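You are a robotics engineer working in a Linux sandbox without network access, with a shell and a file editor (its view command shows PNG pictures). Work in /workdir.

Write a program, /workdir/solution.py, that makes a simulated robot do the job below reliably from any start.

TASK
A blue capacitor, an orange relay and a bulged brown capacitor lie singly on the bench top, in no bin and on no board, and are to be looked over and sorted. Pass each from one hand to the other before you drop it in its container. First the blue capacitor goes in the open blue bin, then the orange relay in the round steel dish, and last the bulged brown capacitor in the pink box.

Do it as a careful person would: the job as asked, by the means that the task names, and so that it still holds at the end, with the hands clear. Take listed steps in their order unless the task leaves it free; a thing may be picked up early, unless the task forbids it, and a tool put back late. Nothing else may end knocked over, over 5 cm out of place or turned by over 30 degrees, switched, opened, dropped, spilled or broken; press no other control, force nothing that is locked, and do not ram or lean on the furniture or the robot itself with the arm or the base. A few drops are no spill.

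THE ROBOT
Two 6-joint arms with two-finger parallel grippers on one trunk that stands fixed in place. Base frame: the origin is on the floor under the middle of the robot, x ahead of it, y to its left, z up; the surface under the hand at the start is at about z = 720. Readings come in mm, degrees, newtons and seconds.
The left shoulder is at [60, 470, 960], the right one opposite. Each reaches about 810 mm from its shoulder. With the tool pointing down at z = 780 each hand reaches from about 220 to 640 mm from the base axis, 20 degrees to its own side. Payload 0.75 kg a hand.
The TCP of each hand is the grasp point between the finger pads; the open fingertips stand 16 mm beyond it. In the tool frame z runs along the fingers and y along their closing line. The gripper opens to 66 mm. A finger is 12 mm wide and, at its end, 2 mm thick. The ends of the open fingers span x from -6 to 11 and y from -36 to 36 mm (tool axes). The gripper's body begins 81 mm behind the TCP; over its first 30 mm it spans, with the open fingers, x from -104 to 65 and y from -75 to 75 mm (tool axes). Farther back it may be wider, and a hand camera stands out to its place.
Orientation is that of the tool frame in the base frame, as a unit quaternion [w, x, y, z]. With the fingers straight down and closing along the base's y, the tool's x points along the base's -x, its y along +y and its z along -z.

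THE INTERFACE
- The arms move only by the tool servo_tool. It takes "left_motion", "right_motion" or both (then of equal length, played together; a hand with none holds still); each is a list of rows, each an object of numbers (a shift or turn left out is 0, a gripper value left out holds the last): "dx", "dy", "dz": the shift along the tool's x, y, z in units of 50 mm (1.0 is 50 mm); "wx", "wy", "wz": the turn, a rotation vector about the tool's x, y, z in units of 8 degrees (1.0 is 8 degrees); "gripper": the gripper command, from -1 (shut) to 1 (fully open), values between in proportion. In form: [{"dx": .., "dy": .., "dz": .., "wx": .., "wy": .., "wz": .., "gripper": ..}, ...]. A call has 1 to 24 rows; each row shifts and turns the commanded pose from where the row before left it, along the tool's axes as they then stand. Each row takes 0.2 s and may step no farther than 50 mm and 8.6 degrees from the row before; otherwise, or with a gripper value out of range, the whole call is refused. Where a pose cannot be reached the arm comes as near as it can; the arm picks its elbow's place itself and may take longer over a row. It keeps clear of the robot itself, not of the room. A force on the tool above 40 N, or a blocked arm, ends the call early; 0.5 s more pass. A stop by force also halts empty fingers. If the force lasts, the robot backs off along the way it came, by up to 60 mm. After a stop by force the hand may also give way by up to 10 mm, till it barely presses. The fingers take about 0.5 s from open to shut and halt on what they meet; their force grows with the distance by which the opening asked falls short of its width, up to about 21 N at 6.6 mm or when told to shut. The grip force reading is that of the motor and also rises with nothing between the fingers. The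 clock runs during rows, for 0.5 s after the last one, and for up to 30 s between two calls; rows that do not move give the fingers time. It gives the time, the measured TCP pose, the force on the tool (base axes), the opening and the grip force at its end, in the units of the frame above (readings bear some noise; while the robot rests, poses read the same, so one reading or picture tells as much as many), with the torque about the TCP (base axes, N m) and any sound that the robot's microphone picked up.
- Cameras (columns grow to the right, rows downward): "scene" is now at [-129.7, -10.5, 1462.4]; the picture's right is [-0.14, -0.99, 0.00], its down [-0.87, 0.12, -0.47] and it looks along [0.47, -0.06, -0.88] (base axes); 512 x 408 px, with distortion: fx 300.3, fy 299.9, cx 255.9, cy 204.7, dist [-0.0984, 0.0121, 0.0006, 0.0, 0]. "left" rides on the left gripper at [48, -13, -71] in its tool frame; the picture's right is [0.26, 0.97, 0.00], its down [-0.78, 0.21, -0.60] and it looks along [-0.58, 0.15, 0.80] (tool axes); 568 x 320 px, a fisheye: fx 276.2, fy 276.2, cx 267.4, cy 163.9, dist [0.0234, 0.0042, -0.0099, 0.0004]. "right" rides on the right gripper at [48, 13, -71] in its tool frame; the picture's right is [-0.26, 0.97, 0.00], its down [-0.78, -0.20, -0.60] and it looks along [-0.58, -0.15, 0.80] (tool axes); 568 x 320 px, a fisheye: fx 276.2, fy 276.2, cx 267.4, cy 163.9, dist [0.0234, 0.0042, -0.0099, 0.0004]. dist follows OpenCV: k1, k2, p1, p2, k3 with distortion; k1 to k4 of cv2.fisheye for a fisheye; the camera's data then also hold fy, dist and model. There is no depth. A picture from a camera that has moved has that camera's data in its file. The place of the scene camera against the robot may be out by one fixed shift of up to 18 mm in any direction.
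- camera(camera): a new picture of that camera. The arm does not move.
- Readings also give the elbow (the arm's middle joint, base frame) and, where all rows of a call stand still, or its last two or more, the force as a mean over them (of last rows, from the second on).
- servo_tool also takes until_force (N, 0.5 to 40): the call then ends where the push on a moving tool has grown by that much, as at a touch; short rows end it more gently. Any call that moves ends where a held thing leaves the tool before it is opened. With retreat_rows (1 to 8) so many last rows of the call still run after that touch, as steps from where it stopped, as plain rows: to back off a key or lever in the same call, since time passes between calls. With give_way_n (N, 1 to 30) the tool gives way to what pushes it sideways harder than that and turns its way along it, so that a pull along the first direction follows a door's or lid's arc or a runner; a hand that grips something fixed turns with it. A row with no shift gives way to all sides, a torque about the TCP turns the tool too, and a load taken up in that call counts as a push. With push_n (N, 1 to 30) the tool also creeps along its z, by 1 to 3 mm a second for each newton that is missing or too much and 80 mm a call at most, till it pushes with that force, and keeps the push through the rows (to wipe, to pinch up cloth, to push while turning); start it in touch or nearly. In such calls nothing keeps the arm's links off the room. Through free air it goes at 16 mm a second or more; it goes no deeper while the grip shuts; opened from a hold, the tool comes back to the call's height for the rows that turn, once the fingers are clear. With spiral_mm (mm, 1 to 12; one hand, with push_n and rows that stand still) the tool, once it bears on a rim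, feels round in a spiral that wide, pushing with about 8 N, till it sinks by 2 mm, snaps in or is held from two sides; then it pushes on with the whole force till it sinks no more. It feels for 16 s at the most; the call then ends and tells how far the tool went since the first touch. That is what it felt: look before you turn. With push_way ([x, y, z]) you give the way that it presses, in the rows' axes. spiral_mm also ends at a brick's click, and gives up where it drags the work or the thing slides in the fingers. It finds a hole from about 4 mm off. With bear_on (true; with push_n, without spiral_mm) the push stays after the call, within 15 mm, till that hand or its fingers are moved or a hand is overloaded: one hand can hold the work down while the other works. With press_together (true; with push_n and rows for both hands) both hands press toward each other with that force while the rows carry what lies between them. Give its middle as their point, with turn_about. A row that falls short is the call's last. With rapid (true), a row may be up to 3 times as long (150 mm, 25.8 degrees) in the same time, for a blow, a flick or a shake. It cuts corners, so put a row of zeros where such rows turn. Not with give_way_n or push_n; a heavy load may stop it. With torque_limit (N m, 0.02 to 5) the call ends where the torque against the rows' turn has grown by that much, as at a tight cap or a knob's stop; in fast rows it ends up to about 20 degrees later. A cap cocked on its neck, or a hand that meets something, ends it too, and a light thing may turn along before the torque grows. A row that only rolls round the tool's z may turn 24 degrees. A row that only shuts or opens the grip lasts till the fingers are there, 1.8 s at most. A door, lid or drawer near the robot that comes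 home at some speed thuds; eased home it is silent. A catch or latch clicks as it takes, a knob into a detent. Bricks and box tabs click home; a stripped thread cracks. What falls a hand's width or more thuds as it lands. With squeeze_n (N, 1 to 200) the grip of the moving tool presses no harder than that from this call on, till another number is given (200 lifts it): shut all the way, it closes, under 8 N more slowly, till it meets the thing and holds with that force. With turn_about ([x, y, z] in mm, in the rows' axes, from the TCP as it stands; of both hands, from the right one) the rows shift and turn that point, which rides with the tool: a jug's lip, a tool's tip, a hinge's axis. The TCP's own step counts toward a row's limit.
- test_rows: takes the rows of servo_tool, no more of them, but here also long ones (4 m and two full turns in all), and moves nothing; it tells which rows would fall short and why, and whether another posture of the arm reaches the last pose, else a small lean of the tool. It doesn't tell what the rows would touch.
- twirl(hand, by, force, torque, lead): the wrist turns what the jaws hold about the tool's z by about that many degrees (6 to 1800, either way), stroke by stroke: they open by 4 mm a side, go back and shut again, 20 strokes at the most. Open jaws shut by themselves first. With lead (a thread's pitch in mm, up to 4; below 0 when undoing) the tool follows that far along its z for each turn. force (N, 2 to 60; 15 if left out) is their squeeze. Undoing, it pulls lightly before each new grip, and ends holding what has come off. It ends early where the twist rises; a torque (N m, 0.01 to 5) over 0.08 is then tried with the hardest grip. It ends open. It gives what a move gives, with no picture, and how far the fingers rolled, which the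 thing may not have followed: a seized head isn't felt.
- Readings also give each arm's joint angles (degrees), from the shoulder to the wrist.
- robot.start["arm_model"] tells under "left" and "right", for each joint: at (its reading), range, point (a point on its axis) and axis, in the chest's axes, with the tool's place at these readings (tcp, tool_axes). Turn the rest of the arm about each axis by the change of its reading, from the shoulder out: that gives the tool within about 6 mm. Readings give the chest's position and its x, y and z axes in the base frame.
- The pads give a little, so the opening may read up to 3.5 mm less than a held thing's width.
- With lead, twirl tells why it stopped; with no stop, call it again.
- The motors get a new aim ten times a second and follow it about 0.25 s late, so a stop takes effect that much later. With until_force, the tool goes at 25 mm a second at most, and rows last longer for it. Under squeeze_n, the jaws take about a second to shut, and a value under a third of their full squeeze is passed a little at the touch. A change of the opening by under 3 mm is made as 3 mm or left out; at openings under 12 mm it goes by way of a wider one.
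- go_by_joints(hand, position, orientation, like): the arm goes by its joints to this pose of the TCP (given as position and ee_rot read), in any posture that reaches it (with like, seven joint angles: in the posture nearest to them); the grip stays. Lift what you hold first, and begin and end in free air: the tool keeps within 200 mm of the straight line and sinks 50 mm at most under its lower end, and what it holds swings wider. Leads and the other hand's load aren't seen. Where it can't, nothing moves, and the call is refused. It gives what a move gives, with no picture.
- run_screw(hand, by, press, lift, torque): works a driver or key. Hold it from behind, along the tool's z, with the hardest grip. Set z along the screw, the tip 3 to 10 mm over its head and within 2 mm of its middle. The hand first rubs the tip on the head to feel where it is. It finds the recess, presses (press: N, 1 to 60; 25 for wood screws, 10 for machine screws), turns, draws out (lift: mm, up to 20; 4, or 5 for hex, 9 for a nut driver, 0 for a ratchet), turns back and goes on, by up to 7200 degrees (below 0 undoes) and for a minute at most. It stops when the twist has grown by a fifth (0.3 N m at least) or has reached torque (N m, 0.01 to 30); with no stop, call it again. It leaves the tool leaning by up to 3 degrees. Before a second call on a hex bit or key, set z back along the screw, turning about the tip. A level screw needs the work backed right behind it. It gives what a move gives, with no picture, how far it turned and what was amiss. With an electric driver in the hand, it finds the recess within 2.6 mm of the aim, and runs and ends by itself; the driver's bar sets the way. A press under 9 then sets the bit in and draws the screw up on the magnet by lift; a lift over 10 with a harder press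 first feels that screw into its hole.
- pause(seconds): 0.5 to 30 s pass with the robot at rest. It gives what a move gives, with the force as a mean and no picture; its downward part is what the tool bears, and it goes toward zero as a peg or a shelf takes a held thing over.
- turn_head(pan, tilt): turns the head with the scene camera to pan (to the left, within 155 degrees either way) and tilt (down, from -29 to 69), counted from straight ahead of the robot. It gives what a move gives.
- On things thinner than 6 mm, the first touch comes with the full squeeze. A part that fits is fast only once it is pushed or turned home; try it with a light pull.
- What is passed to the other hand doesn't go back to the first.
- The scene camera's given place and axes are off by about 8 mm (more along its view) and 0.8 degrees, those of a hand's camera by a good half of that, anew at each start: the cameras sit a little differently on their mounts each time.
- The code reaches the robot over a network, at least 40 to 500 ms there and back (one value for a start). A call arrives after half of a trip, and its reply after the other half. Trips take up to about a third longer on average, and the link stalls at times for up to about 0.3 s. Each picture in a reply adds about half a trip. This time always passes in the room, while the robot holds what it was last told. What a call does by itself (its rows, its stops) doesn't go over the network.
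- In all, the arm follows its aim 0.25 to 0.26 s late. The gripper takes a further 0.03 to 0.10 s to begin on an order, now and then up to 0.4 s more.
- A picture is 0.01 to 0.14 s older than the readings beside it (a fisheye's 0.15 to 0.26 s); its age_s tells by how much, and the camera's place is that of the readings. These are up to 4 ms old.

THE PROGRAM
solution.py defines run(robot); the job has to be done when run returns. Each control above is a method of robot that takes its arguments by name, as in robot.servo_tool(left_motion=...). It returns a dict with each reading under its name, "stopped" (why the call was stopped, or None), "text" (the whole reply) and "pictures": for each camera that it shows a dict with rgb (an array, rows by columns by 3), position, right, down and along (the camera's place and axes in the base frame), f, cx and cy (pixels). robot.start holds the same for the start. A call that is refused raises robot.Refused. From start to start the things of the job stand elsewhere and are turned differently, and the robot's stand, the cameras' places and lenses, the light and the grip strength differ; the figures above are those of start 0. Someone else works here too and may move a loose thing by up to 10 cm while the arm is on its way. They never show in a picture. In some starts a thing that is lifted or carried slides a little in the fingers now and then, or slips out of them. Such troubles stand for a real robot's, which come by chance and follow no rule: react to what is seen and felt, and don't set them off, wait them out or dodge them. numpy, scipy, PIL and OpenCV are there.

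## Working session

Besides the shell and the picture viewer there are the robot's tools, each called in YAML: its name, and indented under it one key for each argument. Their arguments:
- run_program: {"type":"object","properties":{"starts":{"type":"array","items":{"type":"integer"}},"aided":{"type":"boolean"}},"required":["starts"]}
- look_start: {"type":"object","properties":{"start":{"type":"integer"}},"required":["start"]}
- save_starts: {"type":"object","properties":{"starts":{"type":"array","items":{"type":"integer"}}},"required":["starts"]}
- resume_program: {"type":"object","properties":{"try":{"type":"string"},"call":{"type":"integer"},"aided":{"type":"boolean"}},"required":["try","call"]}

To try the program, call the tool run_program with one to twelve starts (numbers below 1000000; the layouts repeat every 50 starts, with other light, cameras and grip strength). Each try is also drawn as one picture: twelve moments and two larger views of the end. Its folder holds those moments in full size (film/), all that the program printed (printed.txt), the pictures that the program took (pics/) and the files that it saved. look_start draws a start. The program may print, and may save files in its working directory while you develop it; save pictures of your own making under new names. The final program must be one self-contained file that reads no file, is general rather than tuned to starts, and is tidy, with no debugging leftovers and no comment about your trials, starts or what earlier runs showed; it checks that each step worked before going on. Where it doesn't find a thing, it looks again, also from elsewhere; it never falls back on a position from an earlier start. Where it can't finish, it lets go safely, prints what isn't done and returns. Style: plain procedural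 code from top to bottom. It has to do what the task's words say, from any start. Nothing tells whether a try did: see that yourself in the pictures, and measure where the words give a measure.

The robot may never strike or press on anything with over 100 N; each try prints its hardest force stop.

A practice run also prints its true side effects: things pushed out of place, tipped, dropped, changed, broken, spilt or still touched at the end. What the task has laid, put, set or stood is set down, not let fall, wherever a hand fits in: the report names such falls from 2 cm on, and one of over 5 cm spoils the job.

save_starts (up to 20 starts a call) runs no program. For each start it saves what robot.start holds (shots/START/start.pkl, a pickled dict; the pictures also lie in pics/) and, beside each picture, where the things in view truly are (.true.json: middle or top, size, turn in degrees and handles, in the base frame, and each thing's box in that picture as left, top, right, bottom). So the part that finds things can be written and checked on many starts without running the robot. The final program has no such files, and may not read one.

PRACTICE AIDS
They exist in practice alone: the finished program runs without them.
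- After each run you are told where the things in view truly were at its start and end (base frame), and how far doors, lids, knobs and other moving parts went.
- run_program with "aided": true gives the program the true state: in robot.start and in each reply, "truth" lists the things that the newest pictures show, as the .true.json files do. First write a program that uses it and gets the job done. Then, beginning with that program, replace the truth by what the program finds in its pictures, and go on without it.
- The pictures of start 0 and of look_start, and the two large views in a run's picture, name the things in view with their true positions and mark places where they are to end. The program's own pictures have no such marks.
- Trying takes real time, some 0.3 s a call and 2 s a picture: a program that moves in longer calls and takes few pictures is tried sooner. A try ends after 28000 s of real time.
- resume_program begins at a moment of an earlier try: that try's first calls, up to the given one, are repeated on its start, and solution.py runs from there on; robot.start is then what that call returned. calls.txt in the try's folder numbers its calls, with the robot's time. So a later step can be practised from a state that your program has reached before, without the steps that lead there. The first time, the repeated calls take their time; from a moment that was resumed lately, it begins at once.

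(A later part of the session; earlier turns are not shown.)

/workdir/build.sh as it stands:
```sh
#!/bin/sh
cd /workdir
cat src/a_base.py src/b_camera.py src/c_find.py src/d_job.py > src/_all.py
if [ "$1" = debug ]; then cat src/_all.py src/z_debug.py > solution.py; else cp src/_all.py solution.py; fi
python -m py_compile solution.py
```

```bash
cd /workdir; cat src/d_job.py; cat src/z_debug.py
```

```text
# ---------------------------------------------------------------- looking round

def above(tip, axes, height):
    """The pose drawn back along the fingers, slantwise so that the camera keeps the place well in view."""
    return tip + axes @ [0.2 * height, 0, -height], axes


def pose_over(hand, place, distance):
    """A pose that shows a place this far beyond the fingertips, clear of what they hold, or None out of reach."""
    aside = 0.33 * distance - 17 if state["held"] is None else 0.19 * distance - 29
    for axes in leaning_outward(hand, place):
        tip = place + axes @ [aside, 0, -distance]
        if reachable(hand, tip, axes) and tip[2] > TRAVEL_Z - 15:
            return tip, axes
    return None


def viewpoints(hand, place):
    """Poses to look from: above the place where a thing was last seen, then all over this hand's side."""
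    side = SIDE[hand]
    poses = []
    if place is not None:
        outward = unit(at_height(place - state["shoulder"][hand], 0))
        poses += [pose_over(hand, place + shift * outward, distance)
                  for shift, distance in ((0, 110), (0, 210), (70, 210), (-70, 210))]
    poses += [(np.array([x, side * y, SURVEY_Z]), facing(-side * np.radians(angle)))
              for x, y, angle in ((250, 110, 0), (365, 170, 0), (250, -20, 0), (330, 200, 90), (300, 330, 0),
                                  (420, 40, 0), (280, 40, 90))]
    return [pose for pose in poses if pose and reachable(hand, *pose)]


def search(name, hands):
    """Looks from one place after another until a thing is seen."""
    known = {**state["parts"], **state["containers"]}.get(name)
    for hand in hands:
        park(OTHER[hand])
        for pose in viewpoints(hand, known and known["place"]):
            travel(hand, *pose)
            if name in note_things(look(hand)):
                return True
    return False


# ---------------------------------------------------------------- picking up

def hand_points(width):
    """Points on the fingers, the camera and the front of the gripper's body, in the tool frame."""
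    camera = level_grid((30.0, -25.0), (69.0, 26.0), 12.5, -58.0)
    bar = level_grid((-30.0, -75.0), (31.0, 76.0), 15, -81.0)
    mount = level_grid((-104.0, -30.0), (-30.0, 31.0), 15, -81.0)
    return np.vstack([points.reshape(-1, 3) for points in (finger_points(width), camera, bar, mount)])


def room_round(points, name):
    """The least gap from these points to the containers, the other parts and the robot's own platform."""
    gaps = [np.hypot(np.maximum(points[:, 0] - PLATFORM[0], 0), np.maximum(points[:, 2] - PLATFORM[1], 0)) - 2]
    for container in state["containers"]:
        gaps.append(np.hypot(outside_rim(container, points) + 5, np.maximum(points[:, 2] - RIM_Z + 5, 0)) - 5)
    for other, part in state["parts"].items():
        if other != name:
            gaps.append(np.linalg.norm(points - part["place"], axis=1) - 17)
    return np.min(gaps)


def width_along(part, direction):
    return np.abs(direction @ part["axes"]) @ part["shape"]["size"]


def yaw_of(part):
    return np.arctan2(part["axes"][1, 0], part["axes"][0, 0])


def grasp_pose(part, grasp):
    """The fingertips' pose for a grasp: square to the part, past its middle and just off what it rests on."""
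    quarters = np.round((grasp["yaw"] - yaw_of(part)) / (np.pi / 2))
    axes = facing(yaw_of(part) + quarters * np.pi / 2) @ turn([0, grasp["tilt"], 0])
    depth = min(part["shape"]["size"][2] / 2 - 3.3 - 5 * abs(np.sin(grasp["tilt"])), 7)
    tip = part["place"] + axes[:, 2] * depth / np.cos(grasp["tilt"])
    return at_height(tip, max(tip[2], BENCH_Z)), axes


def room_for(name, grasp, tip, axes):
    """The least gap round the open hand, at a pose and on its way down to it."""
    points = (hand_points(grasp["width"] + grasp["spare"]) - TIP) @ axes.T
    return min(room_round(above(tip, axes, height)[0] + points, name) for height in (0, 25, 45))


def grasps(hand, name):
    """The grasps within reach that keep clear of everything else, the best first."""
    part = state["parts"][name]
    now, now_axes = tool_pose(hand)
    found = []
    for quarter, tilt, spare in product(range(4), np.radians(np.arange(-30, 31, 6)), (18, 11)):
        width = part["shape"]["size"][1 - quarter % 2]
        grasp = dict(yaw=yaw_of(part) + quarter * np.pi / 2, tilt=tilt, width=width, spare=spare)
        tip, axes = grasp_pose(part, grasp)
        if reachable(hand, tip, axes) and reachable(hand, *above(tip, axes, 100)):
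            room = room_for(name, grasp, tip, axes)
            awkward = 9 * abs(tilt) + 3 * (quarter % 2) + 0.4 * (18 - spare) + 0.5 * abs(posture(hand, tip, axes)[5])
            lined_up = (apart(above(tip, axes, HOVER)[0], now) < 18
                        and np.linalg.norm(turn_between(now_axes, axes)) < np.radians(15))
            if room > -2:
                found.append(dict(grasp, lined_up=lined_up, room=room, cost=awkward - min(room, 14) - 5 * lined_up))
    return sorted(found, key=lambda grasp: grasp["cost"])


def choose_grasp(hand, name):
    return next(iter(grasps(hand, name)), None)


def choose_nudge(hand, name):
    """A grasp whose open fingers can slide the part along their closing line toward the middle, or None."""
    part = state["parts"][name]
    found = []
    for grasp in grasps(hand, name):
        tip, axes = grasp_pose(part, grasp)
        for longest in (70, 45):
            way = axes[:, 1] * np.clip(axes[:, 1] @ (MIDDLE - part["place"]), -longest, longest)
            room = min(room_for(name, grasp, tip + share * way, axes) for share in (0.25, 0.5, 0.75, 1))
            if np.linalg.norm(way) > 25 and room > 0 and reachable(hand, tip + way, axes):
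                found.append(dict(grasp, way=way, cost=grasp["cost"] - min(room, 14) - 0.3 * np.linalg.norm(way)))
    return min(found, key=lambda grasp: grasp["cost"], default=None)


def hover(hand, name, choose):
    """Hangs the hand over a part, lined up for a grasp that a look from there bears out; gives that grasp."""
    seen = False
    for _ in range(7):
        grasp = choose(hand, name)
        if grasp is None or seen and grasp["lined_up"]:
            return grasp
        travel(hand, *above(*grasp_pose(state["parts"][name], grasp), HOVER))
        seen = name in note_things(look(hand))
        if not (seen or search(name, [hand])):
            break
    return None


def descend(hand, name, grasp):
    """Lowers the open fingers round a part in steps, looking at each whether it is still where it was."""
    tip, axes = grasp_pose(state["parts"][name], grasp)
    for height, leeway in ((50, 12), (19, 8)):
        if not settle(hand, *above(tip, axes, height), within=2.5, stride=15.0, tries=3):
            return False
        part = find_part(look(hand), name)
        if part is None:
            return False
        state["parts"][name] = part
        if apart(grasp_pose(part, grasp)[0], tip) > leeway or width_along(part, axes[:, 1]) > grasp["width"] + 8:
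            return False
        tip, axes = grasp_pose(part, grasp)
    return lower(hand, tip, axes)


def lower(hand, tip, axes):
    """Goes down to a pose, but no longer presses on once the fingers seem to have touched down just short of it."""
    goal = tip
    for attempt in range(3):
        if not move(hand, goal, axes, stride=10.0):
            return False
        reached = tool_pose(hand)[0]
        goal = at_height(tip, max(tip[2], reached[2] - 1.5))
        if np.linalg.norm(reached - goal) < 2.2 and (attempt or reached[2] < tip[2] + 3):
            break
    return apart(reached, tip) < 5 and reached[2] < tip[2] + 12


def note_held(hand, part):
    """Remembers how a part sits in the fingers that have just squared it and now hide two of its faces."""
    tip, axes = tool_pose(hand)
    own_axes = axes.T @ part["axes"]
    gripped = np.abs(own_axes[1]).argmax()
    squaring = turn(np.cross(own_axes[:, gripped] * np.sign(own_axes[1, gripped]), [0, 1, 0]))
    shape = part["shape"]
    shape = dict(shape, coloured=shape["coloured"] & (np.abs(unit(shape["middles"])[:, gripped]) < 0.999))
    place = axes.T @ (part["place"] - tip) * [1, 0, 1]
    state["held"] = dict(hand=hand, shape=shape, place=place, axes=squaring @ own_axes)


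def held_part(hand):
    tip, axes = tool_pose(hand)
    held = state["held"]
    return dict(held, place=tip + axes @ held["place"], axes=axes @ held["axes"])


def straddle(hand, name, choose):
    """Gets the open fingers down on either side of a part; gives the grasp, or None."""
    park(OTHER[hand])
    for _ in range(4):
        grasp = hover(hand, name, choose)
        if grasp is None:
            return None
        grip(hand, grasp["width"] + grasp["spare"])
        if descend(hand, name, grasp):
            return grasp
        withdraw(hand)
    return None


def withdraw(hand):
    rise(hand)
    grip(hand, WIDE)


def pick(hand, name):
    """Picks a part up; gives the grasp, or None."""
    grasp = straddle(hand, name, choose_grasp)
    if grasp is None:
        return None
    grip(hand, 0)
    if holding(hand) and abs(opening(hand) + 1.5 - grasp["width"]) < 7:
        note_held(hand, state["parts"][name])
        state["lifted"].add(name)
        rise(hand)
        return grasp if holding(hand) else None
    grip(hand, grasp["width"] + grasp["spare"])
    withdraw(hand)
    return None


def nudge(hand, name):
    """Slides a part toward the other hand without taking hold of it."""
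    grasp = straddle(hand, name, choose_nudge)
    if grasp:
        tip, axes = grasp_pose(state["parts"][name], grasp)
        move(hand, tip + grasp["way"] + 2 * UP, axes, stride=6.0)
        move(hand, tool_pose(hand)[0] - 4 * unit(grasp["way"]), axes)
        state["parts"][name]["place"] = state["parts"][name]["place"] + grasp["way"]
        withdraw(hand)


# ---------------------------------------------------------------- passing

def passing_axes(giver, tilt, swivel):
    """The two hands' axes face to face, dipping a little, with the fingers crossed and the taker's camera below."""
    frames = []
    for hand in (giver, OTHER[giver]):
        along = turn([SIDE[hand] * np.radians(12), 0, 0]) @ [0, -SIDE[hand], 0]
        closing = -SIDE[hand] * UP if hand == giver else [SIDE[hand], 0, 0]
        frames.append(turn(swivel * UP) @ tool_axes(along, np.array(closing)))
    return frames[0] @ turn([0, tilt, 0]), frames[1]


def free_spot(name, near):
    """A place on the mat, close to this one, that is well away from the containers and the other parts."""
    spots = (near + level_grid((0.0, -60.0), (41.0, 61.0), 20, 0.0)).reshape(-1, 3)
    spots = [spot for spot in spots if container_at(spot) is None] or [near]
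    return max(spots, key=lambda spot: min(room_round(spot[None], name), 60) - 0.3 * apart(spot, near))


def hand_over(giver, name, grasp):
    """Passes the held part to the other hand, which feels its way in by its camera."""
    taker = OTHER[giver]
    middle = at_height(free_spot(name, MIDDLE), PASSING_Z)
    for swivel in np.radians([0, 10, -10, 20, -20, 30, -30]):
        giver_axes, axes = passing_axes(giver, grasp["tilt"], swivel)
        if reachable(giver, middle, giver_axes) and all(reachable(taker, middle - back * axes[:, 2], axes) for back in (0, 120)):
            break
    else:
        return False
    move(taker, middle - 150 * axes[:, 2] + 40 * UP, axes)
    move(giver, middle + 25 * UP, giver_axes)
    if not (holding(giver) and settle(giver, middle, giver_axes, within=5)):
        return False
    for _ in range(3):
        part = reach_in(taker, name, axes)
        if part:
            grip(taker, 0)
            if holding(taker) and abs(opening(taker) + 2 - width_along(part, axes[:, 1])) < 8:
                note_held(taker, part)
                grip(giver, WIDE)
                draw_back(giver)
                return True
            grip(taker, WIDE)
        draw_back(taker)
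        if not holding(giver):
            break
    return False


def reach_in(taker, name, axes):
    """Brings the open fingers round the part in the other hand; gives that part as last seen, or None."""
    part = held_part(OTHER[taker])
    for back, doubt in ((90, 40), (45, 12), (20, 8)):
        if not (settle(taker, *above(part["place"], axes, back), within=3) and holding(OTHER[taker])):
            return None
        part = find_held(look(taker), name, part, doubt)
        if part is None:
            return None
    arrived = settle(taker, part["place"] + 11 * axes[:, 2], axes, stride=12.0, tries=3)
    return part if arrived and holding(OTHER[taker]) else None


def draw_back(hand):
    tip, axes = tool_pose(hand)
    move(hand, tip - 80 * axes[:, 2], axes)


# ---------------------------------------------------------------- putting down

def placing_pose(hand, place, floor, swivel=0.0):
    """The pose that holds the part just above a floor, with the fingers centred over this place at rim height.

    A hand that has to lean far to get there stays higher, to keep off the rim.
    """
    held = state["held"]
    for axes in leaning_outward(hand, place, swivel):
        below = width_along(held, axes[2]) / 2 - axes[2] @ held["place"]
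        tip_z = floor + 6 + max(below, 0) + max(0, 120 * (0.92 + axes[2, 2]))
        tip = at_height(place, RIM_Z - 10) + axes[:, 2] * (tip_z - RIM_Z + 10) / axes[2, 2]
        if reachable(hand, tip, axes) and reachable(hand, tip - 100 * axes[:, 2], axes):
            return tip, axes
    return None


def just_over(tip, axes):
    """The pose drawn back along the fingers until they and their load clear a container's rim."""
    return tip + axes[:, 2] * (RIM_Z + 17 - tip[2]) / axes[2, 2], axes


def release(hand, name, tip, axes):
    """Lowers the held part to a pose, opens the fingers just enough and draws them out."""
    arrived = lower(hand, tip, axes)
    if holding(hand):
        state["parts"][name] = held_part(hand)
        if arrived or tool_pose(hand)[0][2] < tip[2] + 10:
            grip(hand, opening(hand) + 8)
            withdraw(hand)
            state["held"] = None
            return True
    rise(hand)
    return False


def put_in(hand, name, container):
    """Carries the held part over its container, looks that it is centred there, and sets it in."""
    for attempt in range(5):
        if not (holding(hand) and search(container, [hand])):
            return False
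        place = state["containers"][container]["place"]
        pose = placing_pose(hand, place, FLOOR_Z)
        if pose is None:
            continue
        travel(hand, *just_over(*pose))
        sight = find_container(look(hand), container)
        if sight:
            state["containers"][container] = sight
            pose = placing_pose(hand, sight["place"], FLOOR_Z)
        confirmed = apart(sight["place"], place) < 15 + 5 * attempt if sight else attempt > 0
        if confirmed and pose and holding(hand):
            settle(hand, *just_over(*pose), within=2.5, tries=3)
            if release(hand, name, *pose):
                return True
    return False


def set_down(hand, name):
    """Lays the held part on a free spot of the mat that both hands can reach."""
    park(OTHER[hand])
    travel(hand, *viewpoints(hand, None)[0])
    note_things(look(hand))
    spots = (MIDDLE + level_grid((-40.0, -120.0), (61.0, 121.0), 20, 0.0)).reshape(-1, 3)
    poses = [placing_pose(hand, spot, BENCH_Z - 2, swivel)
             for spot in spots if container_at(spot) is None for swivel in np.radians([0, 45, 90, -45])]

    def merit(pose):
        room = room_round(pose[0] + (hand_points(45) - TIP) @ pose[1].T, name)
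        return min(room, 25) - 0.05 * apart(pose[0], MIDDLE)

    if any(poses):
        tip, axes = max(filter(None, poses), key=merit)
        travel(hand, tip - 70 * axes[:, 2], axes)
        release(hand, name, tip, axes)


# ---------------------------------------------------------------- the job

def sort_part(name, container):
    """Passes a part to the hand nearer its container and sets it in; tells whether it was seen to lie there."""
    if container not in state["containers"] and not search(container, HANDS):
        return False
    taker = min(HANDS, key=lambda hand: apart(state["containers"][container]["place"], state["shoulder"][hand]))
    giver, passed, placed = OTHER[taker], False, False
    for attempt in range(9):
        # Once it has been passed, a part that gets away is the second hand's to pick up.
        hand = taker if passed else giver
        if (attempt or name not in state["parts"]) and not search(name, (hand, OTHER[hand])):
            return placed
        if passed and container_at(state["parts"][name]["place"]) == container:
            return True
        if attempt and not choose_grasp(hand, name):
            nudge(OTHER[hand], name)
            continue
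        grasp = pick(hand, name)
        if grasp and not passed:
            passed = hand_over(giver, name, grasp)
        placed = bool(grasp) and passed and put_in(taker, name, container)
        empty_hands(name)
    return False


def empty_hands(name):
    """Sets down a part that is still held, and opens both hands."""
    for hand in HANDS:
        if state["held"] and holding(hand):
            set_down(hand, name)
    state["held"] = None
    for hand in HANDS:
        if opening(hand) < WIDE - 5:
            withdraw(hand)


def begin(robot):
    start = robot.start
    state.update(robot=robot, reading=start, held=None, lifted=set(), parts={}, containers={}, mount={}, mat={},
                 aim={}, sag={}, shoulder={})
    for hand in HANDS:
        state["shoulder"][hand] = np.add(start["chest position"], start["arm_model"][hand]["point"][1])
        state["aim"][hand] = tool_pose(hand)
        state["sag"][hand] = JOINT_SAG.copy()
        measure_mount(hand, start["pictures"][hand])
    for hand in HANDS:
        park(hand)
    for hand in HANDS:
        park(OTHER[hand])
        for pose in viewpoints(hand, None)[:2]:
            travel(hand, *pose)
            note_things(look(hand))


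def run(robot):
    begin(robot)
    jobs = list(JOBS)
    while jobs and sort_part(*jobs[0]):
        print("The %s is in the %s." % jobs.pop(0))
    for job in jobs:
        print("Not done: the %s is not known to be in the %s." % job)
    for hand in HANDS:
        park(hand)


# ---- practice only
import pickle, time, traceback, functools
np.set_printoptions(precision=1, suppress=True, linewidth=170)
LOG = []
STACK = []
FAILS = []
def _tap(robot):
    class Tap:
        start = robot.start
        Refused = robot.Refused
        def __getattr__(self, name):
            f = getattr(robot, name)
            def g(**k):
                if len(LOG) > 2500: raise RuntimeError('too many calls')
                try:
                    r = f(**k)
                except robot.Refused as e:
                    print('REFUSED', name, STACK, str(e)[:150]); raise
                LOG.append(dict(call=name, args=k, reply=r, reading=state.get('reading'), stack=list(STACK), mount=dict(state.get('mount', {})),
                                mat=dict(state.get('mat', {})), parts={n: {k: v for k, v in p.items()} for n, p in state.get('parts', {}).items()},
                                containers=dict(state.get('containers', {})), held=state.get('held'), lifted=set(state.get('lifted', ()))))
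                if name == 'camera' and r.get('truth') and state.get('held') and STACK[-1:] == ['put_in']:
                    h = state['held']['hand']; tip, axes = tool_pose(h)
                    t = min(r['truth'], key=lambda t: np.linalg.norm(np.array(t.get('centre', [0, 0, 0])) - tip))
                    print('HELD', t['name'][:6], axes.T @ (np.array(t['centre']) - tip), 'est', state['held']['place'], 'o', opening(h))
                if r.get('stopped'): print('STOP', ncalls(), STACK, r['stopped'][17:62])
                return r
            return g
    LOG.append(dict(call='start', reply=robot.start))
    return Tap()
def ncalls(): return sum(e['call'] not in ('note', 'start') for e in LOG)
def _wrap(name, loud):
    f = globals()[name]
    def g(*a, **k):
        STACK.append(name)
        try:
            r = f(*a, **k)
        finally:
            STACK.pop()
        LOG.append(dict(call='note', name=name, args=[x for x in a if not (isinstance(x, dict) and 'rgb' in x) and not callable(x)], result=r, stack=list(STACK)))
        if loud and not r and (not FAILS or FAILS[-1] != ncalls()):
            FAILS.append(ncalls())
            if len(FAILS) < 9: print('F', name, [x[:6] for x in a if isinstance(x, str)], STACK[-1:], ncalls())
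        return r
    globals()[name] = g
for _n in ('search', 'hover', 'descend', 'pick', 'hand_over', 'reach_in', 'release', 'put_in', 'settle', 'move', 'find_held', 'lower'): _wrap(_n, True)
for _n in ('set_down', 'park', 'find_part', 'find_container', 'choose_grasp', 'choose_nudge', 'nudge', 'sort_part'): _wrap(_n, False)
_run = run
def run(robot):
    try:
        _run(_tap(robot))
    except Exception:
        print(traceback.format_exc()[-500:])
    finally:
        print('calls', ncalls(), 't', state['reading']['t'])
        pickle.dump(LOG, open('log.pkl', 'wb'))
```

```bash
cd /workdir; ./build.sh debug && echo ok; ls runs | tail -5
```

```text
ok
014_start2
014_start4
014_start5
014_start6
014_start7
```

run_program:
  starts: [7,2,5]
  aided: true

```text
start 7: the program ran to its end; ended at 222 s after 146 calls; force stops 0; side effects: none; picture: runs/015_start7/film.png
truly, at the start (base frame, mm): blue capacitor middle [326.0, -60.0, 729.0], turned -90.0 degrees; blue parts bin middle [330.0, 222.0, 745.0], turned 53.0 degrees; orange relay middle [370.0, -6.0, 727.0], turned -60.0 degrees; steel dish middle [498.0, -38.0, 745.0], turned -84.0 degrees; bulged brown capacitor middle [306.0, 50.0, 729.0], turned -90.0 degrees; pink antistatic box middle [411.0, -187.0, 745.0], turned -19.0 degrees; parts scale tare button middle [554.0, 235.0, 739.0], slid to -0.0 (shut 0.0, open 2.0); board brush middle [560.0, 130.0, 736.0], turned 0.0 degrees; flux remover spray button middle [670.0, 135.0, 862.0], slid to -0.0 (shut 0.0, open 3.0); flux remover can middle [670.0, 135.0, 785.0], turned -90.0 degrees; parts scale middle [640.0, 290.0, 729.0], turned -90.0 degrees; job card middle [590.0, -30.0, 720.0], turned -93.0 degrees
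truly, at the end (base frame, mm): blue capacitor middle [294.0, 260.0, 733.0], turned 134.0 degrees; blue parts bin middle [330.0, 222.0, 745.0], turned 53.0 degrees; orange relay middle [505.0, -31.0, 731.0], turned -142.0 degrees; steel dish middle [497.0, -39.0, 745.0], turned -84.0 degrees; bulged brown capacitor middle [416.0, -186.0, 733.0], turned -57.0 degrees; pink antistatic box middle [412.0, -186.0, 745.0], turned -19.0 degrees; blue wiping cloth middle [482.0, -592.0, 801.0], its own corners [[360.0, -466.0, 801.0], [355.0, -705.0, 802.0], [597.0, -712.0, 801.0], [601.0, -473.0, 801.0]], 100% lying open; sponge middle [580.0, -210.0, 736.0]; top cabinet drawer middle [474.0, -590.0, 670.0], slid to 0.0 (shut 0.0, open 420.0); parts scale middle [640.0, 290.0, 729.0], turned -90.0 degrees; board brush middle [560.0, 130.0, 736.0], turned 0.0 degrees; red control board middle [575.0, 610.0, 727.0], turned -90.0 degrees; flux remover spray button middle [670.0, 135.0, 862.0], slid to -0.0 (shut 0.0, open 3.0)
truly, parts that move: parts scale tare button slides from 0 (shut) to 2 (open) mm: -0 at the start, -0 to -0 on the way, -0 at the end; flux remover spray button slides from 0 (shut) to 3 (open) mm: -0 at the start, -0 to -0 on the way, -0 at the end; green start button slides from 0 (shut) to 3 (open) mm: -0 at the start, -0 to -0 on the way, -0 at the end; top cabinet drawer slides from 0 (shut) to 420 (open) mm: 0 at the start, 0 to 0 on the way, 0 at the end; label printer switch turns from 0 (shut) to 60 (open) degrees: 0 at the start, 0 to 0 on the way, 0 at the end; print button slides from 0 (shut) to 3 (open) mm: -0 at the start, -0 to -0 on the way, -0 at the end
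HELD blue c [ -0.3  -0.4 -14.5] est [ -0.3  -0.  -12. ] o 27.3
The blue capacitor is in the blue bin.
HELD orange [-1.9 -4.8  0.1] est [ -0.9   0.  -11.1] o 23.0
The orange relay is in the steel dish.
HELD bulged [-1.7 -4.5 -6.3] est [ -1.3   0.  -11.5] o 16.2
The brown capacitor is in the pink box.
calls 146 t 221.7

start 2: the program ran to its end; ended at 342 s after 213 calls; force stops 0; side effects: none; picture: runs/015_start2/film.png
truly, at the start (base frame, mm): blue capacitor middle [326.0, -60.0, 729.0], turned -90.0 degrees; blue parts bin middle [359.0, 247.0, 745.0], turned -157.0 degrees; orange relay middle [370.0, -6.0, 727.0], turned -60.0 degrees; steel dish middle [479.0, -13.0, 745.0], turned -38.0 degrees; bulged brown capacitor middle [306.0, 50.0, 729.0], turned -90.0 degrees; pink antistatic box middle [456.0, -237.0, 745.0], turned 97.0 degrees; parts scale tare button middle [554.0, 235.0, 739.0], slid to -0.0 (shut 0.0, open 2.0); flux remover spray button middle [670.0, 135.0, 862.0], slid to -0.0 (shut 0.0, open 3.0); board brush middle [560.0, 130.0, 736.0], turned 0.0 degrees; flux remover can middle [670.0, 135.0, 785.0], turned -90.0 degrees; parts scale middle [640.0, 290.0, 729.0], turned -90.0 degrees; sponge middle [580.0, -210.0, 736.0]; job card middle [590.0, -30.0, 720.0], turned -93.0 degrees; label printer switch middle [750.0, 63.0, 789.0], turned to 0.0 degrees (shut 0.0, open 60.0)
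truly, at the end (base frame, mm): blue capacitor middle [358.0, 253.0, 733.0], turned 149.0 degrees; blue parts bin middle [359.0, 247.0, 745.0], turned -157.0 degrees; orange relay middle [492.0, 3.0, 731.0], turned 47.0 degrees; steel dish middle [479.0, -13.0, 745.0], turned -38.0 degrees; bulged brown capacitor middle [454.0, -239.0, 733.0], turned 28.0 degrees; pink antistatic box middle [456.0, -237.0, 745.0], turned 97.0 degrees; blue wiping cloth middle [482.0, -592.0, 801.0], its own corners [[360.0, -466.0, 801.0], [355.0, -705.0, 802.0], [597.0, -712.0, 801.0], [601.0, -473.0, 801.0]], 100% lying open; parts scale tare button middle [554.0, 235.0, 739.0], slid to -0.0 (shut 0.0, open 2.0); sponge middle [580.0, -210.0, 736.0]; top cabinet drawer middle [474.0, -590.0, 670.0], slid to 0.0 (shut 0.0, open 420.0); board brush middle [560.0, 130.0, 736.0], turned 0.0 degrees; parts scale middle [640.0, 290.0, 729.0], turned -90.0 degrees; red control board middle [575.0, 610.0, 727.0], turned -90.0 degrees
truly, parts that move: parts scale tare button slides from 0 (shut) to 2 (open) mm: -0 at the start, -0 to -0 on the way, -0 at the end; flux remover spray button slides from 0 (shut) to 3 (open) mm: -0 at the start, -0 to -0 on the way, -0 at the end; label printer switch turns from 0 (shut) to 60 (open) degrees: 0 at the start, 0 to 0 on the way, 0 at the end; top cabinet drawer slides from 0 (shut) to 420 (open) mm: 0 at the start, 0 to 0 on the way, 0 at the end; green start button slides from 0 (shut) to 3 (open) mm: -0 at the start, -0 to -0 on the way, -0 at the end; print button slides from 0 (shut) to 3 (open) mm: -0 at the start, -0 to -0 on the way, -0 at the end
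HELD blue c [  0.4  -1.  -10.7] est [ -0.1  -0.  -10.9] o 27.2
F search ['blue c'] ['sort_part'] 97
The blue capacitor is in the blue bin.
HELD orange [-3.2  4.1 -9.4] est [-1.7 -0.  -9.7] o 23.0
The orange relay is in the steel dish.
HELD bulged [-1.5  2.5 -9.6] est [ -1.1   0.  -10.6] o 27.4
The brown capacitor is in the pink box.
calls 213 t 342.4

start 5: the program ran to its end; ended at 207 s after 151 calls; force stops 0; side effects: none; picture: runs/015_start5/film.png
truly, at the start (base frame, mm): blue capacitor middle [326.0, -60.0, 729.0], turned -90.0 degrees; blue parts bin middle [333.0, 195.0, 745.0], turned 171.0 degrees; orange relay middle [370.0, -6.0, 727.0], turned -60.0 degrees; steel dish middle [469.0, -50.0, 745.0], turned 122.0 degrees; bulged brown capacitor middle [306.0, 50.0, 729.0], turned -90.0 degrees; pink antistatic box middle [378.0, -207.0, 745.0], turned -10.0 degrees; board brush middle [560.0, 130.0, 736.0], turned 0.0 degrees; parts scale tare button middle [554.0, 235.0, 739.0], slid to -0.0 (shut 0.0, open 2.0); flux remover spray button middle [670.0, 135.0, 862.0], slid to -0.0 (shut 0.0, open 3.0); flux remover can middle [670.0, 135.0, 785.0], turned -90.0 degrees; job card middle [590.0, -30.0, 720.0], turned -93.0 degrees; parts scale middle [640.0, 290.0, 729.0], turned -90.0 degrees; sponge middle [580.0, -210.0, 736.0]; label printer switch middle [750.0, 63.0, 789.0], turned to 0.0 degrees (shut 0.0, open 60.0); print button middle [750.0, 7.0, 784.0], slid to -0.0 (shut 0.0, open 3.0); blue ink pad middle [690.0, -85.0, 726.0], turned -90.0 degrees
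truly, at the end (base frame, mm): blue capacitor middle [310.0, 225.0, 733.0], turned -57.0 degrees; blue parts bin middle [333.0, 195.0, 745.0], turned 171.0 degrees; orange relay middle [473.0, -45.0, 731.0], turned 47.0 degrees; steel dish middle [470.0, -50.0, 745.0], turned 122.0 degrees; bulged brown capacitor middle [355.0, -235.0, 733.0], turned -136.0 degrees; pink antistatic box middle [378.0, -207.0, 745.0], turned -10.0 degrees; blue wiping cloth middle [482.0, -592.0, 801.0], its own corners [[359.0, -466.0, 801.0], [355.0, -705.0, 802.0], [596.0, -712.0, 801.0], [601.0, -473.0, 801.0]], 100% lying open; sponge middle [580.0, -210.0, 736.0]; top cabinet drawer middle [474.0, -590.0, 670.0], slid to 0.0 (shut 0.0, open 420.0); parts scale middle [640.0, 290.0, 729.0], turned -90.0 degrees; board brush middle [560.0, 130.0, 736.0], turned 0.0 degrees; red control board middle [575.0, 610.0, 727.0], turned -90.0 degrees
truly, parts that move: parts scale tare button slides from 0 (shut) to 2 (open) mm: -0 at the start, -0 to -0 on the way, -0 at the end; flux remover spray button slides from 0 (shut) to 3 (open) mm: -0 at the start, -0 to -0 on the way, -0 at the end; label printer switch turns from 0 (shut) to 60 (open) degrees: 0 at the start, 0 to 0 on the way, 0 at the end; print button slides from 0 (shut) to 3 (open) mm: -0 at the start, -0 to -0 on the way, -0 at the end; top cabinet drawer slides from 0 (shut) to 420 (open) mm: 0 at the start, 0 to 0 on the way, 0 at the end; label printer lid turns from 0 (shut) to 100 (open) degrees: -0 at the start, -0 to -0 on the way, -0 at the end; green start button slides from 0 (shut) to 3 (open) mm: -0 at the start, -0 to -0 on the way, -0 at the end
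HELD blue c [  0.6   0.3 -12.6] est [  0.6  -0.  -11. ] o 27.4
The blue capacitor is in the blue bin.
F descend ['left', 'orange'] ['pick'] 63
HELD orange [  3.9  -3.6 -10. ] est [ -0.4   0.  -11.8] o 22.9
The orange relay is in the steel dish.
HELD bulged [  2.1  -2.1 -13.7] est [ -0.1   0.  -11.1] o 27.4
The brown capacitor is in the pink box.
calls 151 t 206.8
```

View /workdir/runs/015_start7/film.png

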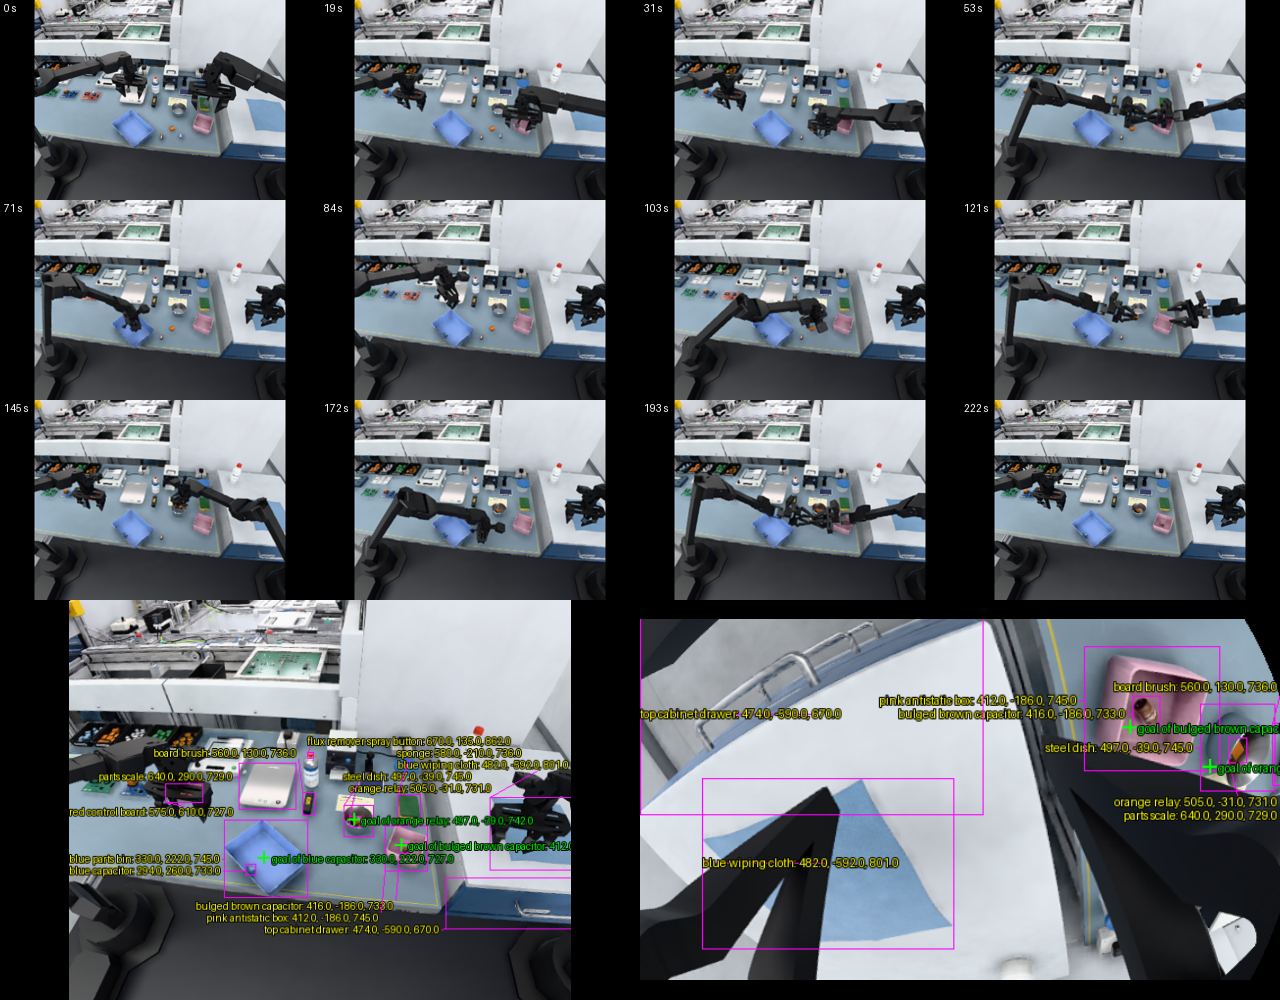

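```bash
cd /workdir; cat tmp/lg.py tmp/hv.py tmp/pv.py; python tmp/lg.py 15.7 55 100
```

```text
import pickle,sys,glob,numpy as np,cv2
exec(open('/workdir/src/_all.py').read()); exec(open('/workdir/tmp/crop.py').read())
np.set_printoptions(precision=1,suppress=True,linewidth=190)
def load(run):
    r,_,st=str(run).partition('.'); L=pickle.load(open(glob.glob(f'/workdir/runs/{int(r):03d}_start{st or "*"}/log.pkl')[0],'rb')); n=0
    st=L[0]['reply']; state['shoulder']={h:np.add(st['chest position'],st['arm_model'][h]['point'][1]) for h in HANDS}
    for e in L:
        if e['call'] not in('note','start'): n+=1
        e['n']=n
    return L
def reshape(p):
    if not p: return p
    return p
def view_of(e):
    state.update(reading=e['reading'],mount=dict(e['mount']),mat=dict(e['mat']),parts={k:reshape(p) for k,p in e['parts'].items()},containers={k:{'doubt':30,**c} for k,c in e['containers'].items()},held=reshape(e['held']),lifted=e.get('lifted',set()))
    h=e['args']['camera']
    if state['held'] and 'hand' not in state['held']: state['held']=dict(state['held'],hand=next((x for x in HANDS if opening(x)<33),None))
    return make_view(h,e['reply']['pictures'][h])
def yawof(A): return np.degrees(np.arctan2(A[1,0],A[0,0]))
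def fmt(r):
    if isinstance(r,dict):
        if 'seen' in r: return f"{r['place'][:2]} y{np.degrees(r['yaw']):.0f} {r['score']:.2f}/{r['seen']:.2f}"
        if 'shape' in r: return f"{r['place']} y{yawof(r['axes']):.0f} {r['shape']['size'].astype(int)} s{r.get('share',0):.2f} m{r.get('misfit',0):.1f} L{r.get('level',0):.2f}"
        if 'spare' in r: return f"y{np.degrees(r.get('yaw',0)):.0f} t{np.degrees(r['tilt']):.0f} w{r['width']:.0f}+{r['spare']} room{r['room']:.0f}"
    return str(r)
def show(L,a,b,only=None):
    for e in L:
        if not a<=e['n']<=b or e['call']=='start': continue
        if e['call']=='note':
            if e['name'] in('move','settle','park') and (e['result'] or e['name']=='park'): continue
            if e['name'] in('find_part','find_container') and (not e['result'] or (only and e['args'][0] not in only)): continue
            print('     ',e['name'],[x for x in e['args'] if isinstance(x,str)],fmt(e['result']))
        elif e['call']=='camera': print(e['n'],'look',e['args']['camera'],e['stack'][-1:])
        else:
            h=e['args'].get('hand') or list(e['args'])[0].split('_')[0]; state['reading']=e['reply']; rows=e['args'].get(h+'_motion',[{}])
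            print(e['n'],h[0],'grip' if 'gripper' in rows[0] else len(rows),tool_pose(h)[0],'o%.1f'%opening(h),np.array(e['reply'][h+'_wrist_force']).round().astype(int),[x for x in e['stack'] if x!='move'][-2:],e['reply']['stopped'] or '')
if __name__=='__main__':
    show(load(sys.argv[1]),int(sys.argv[2]),int(sys.argv[3]),sys.argv[4:] or None)
# usage: run [calls...] -> handover crops with refit
exec(open('/workdir/tmp/lg.py').read().split("if __name__")[0])
ims=[]
for run in sys.argv[1].split(','):
  L=load(run)
  for i,e in enumerate(L):
    if e['call']=='camera' and e['stack'][-1:]==['reach_in'] and (len(sys.argv)<3 or str(e['n']) in sys.argv[2:]):
        v=view_of(e); name,exp,dbt=(L[i+1]['args']+[20])[:3]; k=find_held(v,name,exp,dbt); print(run,e['n'],exp['place'],'->',fmt(k), np.degrees(turn_between(exp['axes'],k['axes'])) if k else '')
        u=np.int32(project(v,exp['place'])); 
        if not k: print('   hue',v['red'][u[1],u[0]],v['blue'][u[1],u[0]],v['light'][u[1],u[0]],e['mat'])
        ims.append(crop(v,name,exp['place'],k,R=28,S=250,txt=f"{run}:{e['n']}"))
sheet(ims,'/workdir/tmp/a.png',3)
# usage: run cols scale calls...  -> whole pictures
exec(open('/workdir/tmp/lg.py').read().split("if __name__")[0])
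sys.path.insert(0,'/workdir/tmp'); from mont import mont
L=load(sys.argv[1]); ims=[]
for e in L:
    if e['call']=='camera' and (str(e['n']) in sys.argv[4:] or sys.argv[4]=='all'):
        im=list(e['reply']['pictures'].values())[0]['rgb'].copy(); cv2.putText(im,f"{e['n']} {e['args']['camera'][0]} {e['stack'][-1:]}",(20,18),0,.6,(255,255,0),2); ims.append(im)
mont(ims,'/workdir/tmp/b.png',int(sys.argv[2]),float(sys.argv[3]))
55 look left ['search']
      find_container ['blue bin'] [330. 226.] y57 0.81/0.83
      find_container ['steel dish'] [522. -18.] y0 0.72/0.89
      find_part ['orange relay'] [389.1   1.4 727.5] y-145 [24 29 15] s1.00 m1.5 L1.00
56 l 4 [341.9 212.1 949.8] o65.9 [-11  10  -4] ['sort_part', 'search'] 
57 look left ['search']
      find_container ['blue bin'] [328. 222.] y57 0.56/0.58
      find_container ['steel dish'] [516. -22.] y0 0.80/0.91
      find_part ['brown capacitor'] [316.7  47.6 729. ] y-2 [28 18 18] s0.71 m1.5 L0.31
58 l 6 [239.7 308.  953.9] o65.9 [ 10 -10   0] ['sort_part', 'search'] 
59 look left ['search']
      find_container ['blue bin'] [336. 232.] y57 0.83/0.87
      find_container ['steel dish'] [522.  -4.] y0 0.35/0.40
      find_part ['orange relay'] [394.1   7.1 727.5] y-143 [24 29 15] s1.00 m2.4 L0.91
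60 l 7 [251.1 110.6 931.2] o65.9 [-8 15 -4] ['sort_part', 'search'] 
61 look left ['search']
      find_container ['blue bin'] [316. 228.] y57 0.71/0.74
      find_container ['steel dish'] [504. -10.] y0 0.38/0.43
      find_part ['brown capacitor'] [306.2  56.1 729. ] y-174 [28 18 18] s0.92 m1.7 L0.23
62 l 5 [363.9 168.8 933.7] o65.9 [-13  12  -4] ['sort_part', 'search'] 
63 look left ['search']
      find_container ['blue bin'] [326. 218.] y60 0.53/0.56
      find_part ['blue capacitor'] [317.  329.1 738. ] y1 [18 18 28] s0.69 m1.0 L0.15
      find_part ['orange relay'] [382.   -5.5 727.5] y-144 [24 29 15] s1.00 m1.7 L1.12
      search ['blue capacitor'] True
      sort_part ['blue capacitor', 'blue bin'] True
      choose_grasp ['left', 'orange relay'] y-144 t0 w29+18 room32
64 l 20 [394.    4.  822.6] o65.9 [-17  25  -1] ['pick', 'hover'] 
65 l 2 [394.2   2.7 798.5] o65.9 [ 4 -4  5] ['pick', 'hover'] 
66 look left ['hover']
      find_container ['steel dish'] [502. -30.] y0 0.55/0.57
      find_part ['orange relay'] [370.5  -7.5 727.5] y35 [24 29 15] s0.72 m0.5 L0.93
      choose_grasp ['left', 'orange relay'] y215 t0 w29+18 room39
      hover ['left', 'orange relay'] y215 t0 w29+18 room39
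67 l grip [393.7   3.  796.3] o47.0 [ 4 -5  5] ['sort_part', 'pick'] 
68 l 4 [379.1  -1.4 773.2] o47.0 [ 4 -4  5] ['descend', 'settle'] 
69 look left ['descend']
      find_part ['orange relay'] [369.9  -5.6 727.5] y35 [24 29 15] s0.70 m0.5 L1.06
70 l 4 [373.1  -2.9 741.4] o47.0 [ 0 -1  5] ['descend', 'settle'] 
71 look left ['descend']
      find_part ['orange relay'] [369.8  -5.4 727.3] y35 [24 29 15] s0.70 m0.5 L1.15
72 l 3 [370.8  -8.7 725.6] o47.0 [-5  9  5] ['descend', 'lower'] 
73 l 3 [368.   -4.1 721.1] o47.0 [ 13 -18  -5] ['descend', 'lower'] 
74 l 2 [369.1  -4.6 723.5] o47.0 [-4  8 -6] ['descend', 'lower'] 
      lower ['left'] True
      descend ['left', 'orange relay'] True
75 l grip [368.9  -4.6 724.4] o27.9 [-6  9  0] ['sort_part', 'pick'] 
76 l 7 [368.4  -3.5 819.5] o27.9 [-1  2 -8] ['sort_part', 'pick'] 
      pick ['left', 'orange relay'] y215 t0 w29+18 room39
77 r 21 [ 335.6 -167.1  941.9] o65.9 [ 3 -1  5] ['sort_part', 'hand_over'] 
78 l 22 [334.6 -20.2 898.9] o27.9 [ 11 -10 -10] ['sort_part', 'hand_over'] 
79 l 3 [335.6 -20.9 875.5] o27.9 [-9  8  8] ['hand_over', 'settle'] 
80 l 2 [335.7 -20.7 870.4] o27.9 [-7  7  8] ['hand_over', 'settle'] 
81 r 4 [ 335.9 -108.7  871.8] o65.9 [-9 -6  7] ['reach_in', 'settle'] 
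82 look right ['reach_in']
      find_held ['orange relay'] [336.2 -35.4 868.4] y178 [24 29 15] s1.00 m0.6 L0.00
83 r 2 [336.3 -81.2 869.6] o65.9 [-8 -7  6] ['reach_in', 'settle'] 
84 look right ['reach_in']
      find_held ['orange relay'] [336.1 -31.  869.4] y175 [24 29 15] s1.00 m0.6 L0.00
85 r 2 [335.8 -51.7 869.3] o65.9 [-8 -7  6] ['reach_in', 'settle'] 
86 look right ['reach_in']
      find_held ['orange relay'] [335.7 -28.6 870.3] y174 [24 29 15] s0.91 m0.9 L0.00
87 r 4 [335.7 -18.4 867.4] o65.9 [-8 -8  6] ['reach_in', 'settle'] 
      reach_in ['right', 'orange relay'] [335.7 -28.6 870.3] y174 [24 29 15] s0.91 m0.9 L0.00
88 r grip [336.3 -17.9 867.1] o25.5 [-8 -9  5] ['sort_part', 'hand_over'] 
89 l grip [336.  -20.8 869.6] o65.8 [-5  6  5] ['sort_part', 'hand_over'] 
90 l 4 [335.3  57.1 883.9] o65.8 [ 10  -9 -10] ['sort_part', 'hand_over'] 
      hand_over ['left', 'orange relay'] True
91 l 17 [299.4 370.4 938.9] o65.8 [12 -4  1] ['search', 'park'] 
92 l 1 [299.3 370.3 939.3] o65.8 [-9  5 -5] ['search', 'park'] 
93 r 22 [489.7 -41.9 868.4] o23.0 [24 23  0] ['put_in', 'search'] 
94 look right ['search']
      find_container ['steel dish'] [498. -32.] y0 0.67/0.71
      search ['steel dish'] True
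95 r 4 [494.3 -35.9 793.6] o23.0 [4 4 4] ['sort_part', 'put_in'] 
96 look right ['put_in']
      find_container ['steel dish'] [496. -34.] y0 0.50/0.53
97 r 2 [492.4 -37.8 785.1] o23.0 [-7 -6  3] ['put_in', 'settle'] 
98 r 6 [500.3 -28.5 738.2] o23.0 [-20 -20   5] ['release', 'lower'] 
99 r 3 [499.9 -29.2 738.1] o23.0 [21 22 -3] ['release', 'lower'] 
      lower ['right'] True
100 r grip [498.8 -30.7 736.8] o30.9 [17 17 -3] ['put_in', 'release'] 
```

```bash
cd /workdir; python tmp/lg.py 15.7 40 56 "blue capacitor" | cut -c1-130; python tmp/pv.py 15.7 2 1.0 53 55 57 63 86 94
```

```text
40 r 1 [ 299.2 -369.4  937.6] o65.9 [-6 -1 -5] ['search', 'park'] 
41 l 19 [332.  212.8 881.3] o27.3 [ 13 -10  -3] ['put_in', 'search'] 
42 look left ['search']
      search ['blue bin'] True
43 l 5 [326.  225.5 787.5] o27.3 [ 2 -2  7] ['sort_part', 'put_in'] 
44 look left ['put_in']
45 l 2 [330.  222.3 787. ] o27.3 [-10   8   3] ['put_in', 'settle'] 
46 l 7 [333.1 221.3 731.2] o27.2 [-4  3  6] ['release', 'lower'] 
47 l 3 [332.1 223.4 729.4] o27.2 [ 9 -8 -8] ['release', 'lower'] 
48 l 2 [329.  224.6 729.1] o27.2 [  9  -8 -11] ['release', 'lower'] 
      lower ['left'] True
49 l grip [328.4 224.6 729.4] o35.1 [  8  -8 -12] ['put_in', 'release'] 
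50 l 6 [328.4 224.4 827.3] o35.1 [  0  -1 -10] ['put_in', 'release'] 
51 l grip [328.5 224.2 828.4] o65.9 [ -2   0 -10] ['put_in', 'release'] 
      release ['left', 'blue capacitor'] True
      put_in ['left', 'blue capacitor', 'blue bin'] True
52 l 2 [314.6 236.8 851. ] o65.9 [ 12 -10  -6] ['sort_part', 'search'] 
53 look left ['search']
54 l 5 [290.6 259.3 951.4] o65.9 [  2  -1 -10] ['sort_part', 'search'] 
55 look left ['search']
56 l 4 [341.9 212.1 949.8] o65.9 [-11  10  -4] ['sort_part', 'search'] 
```

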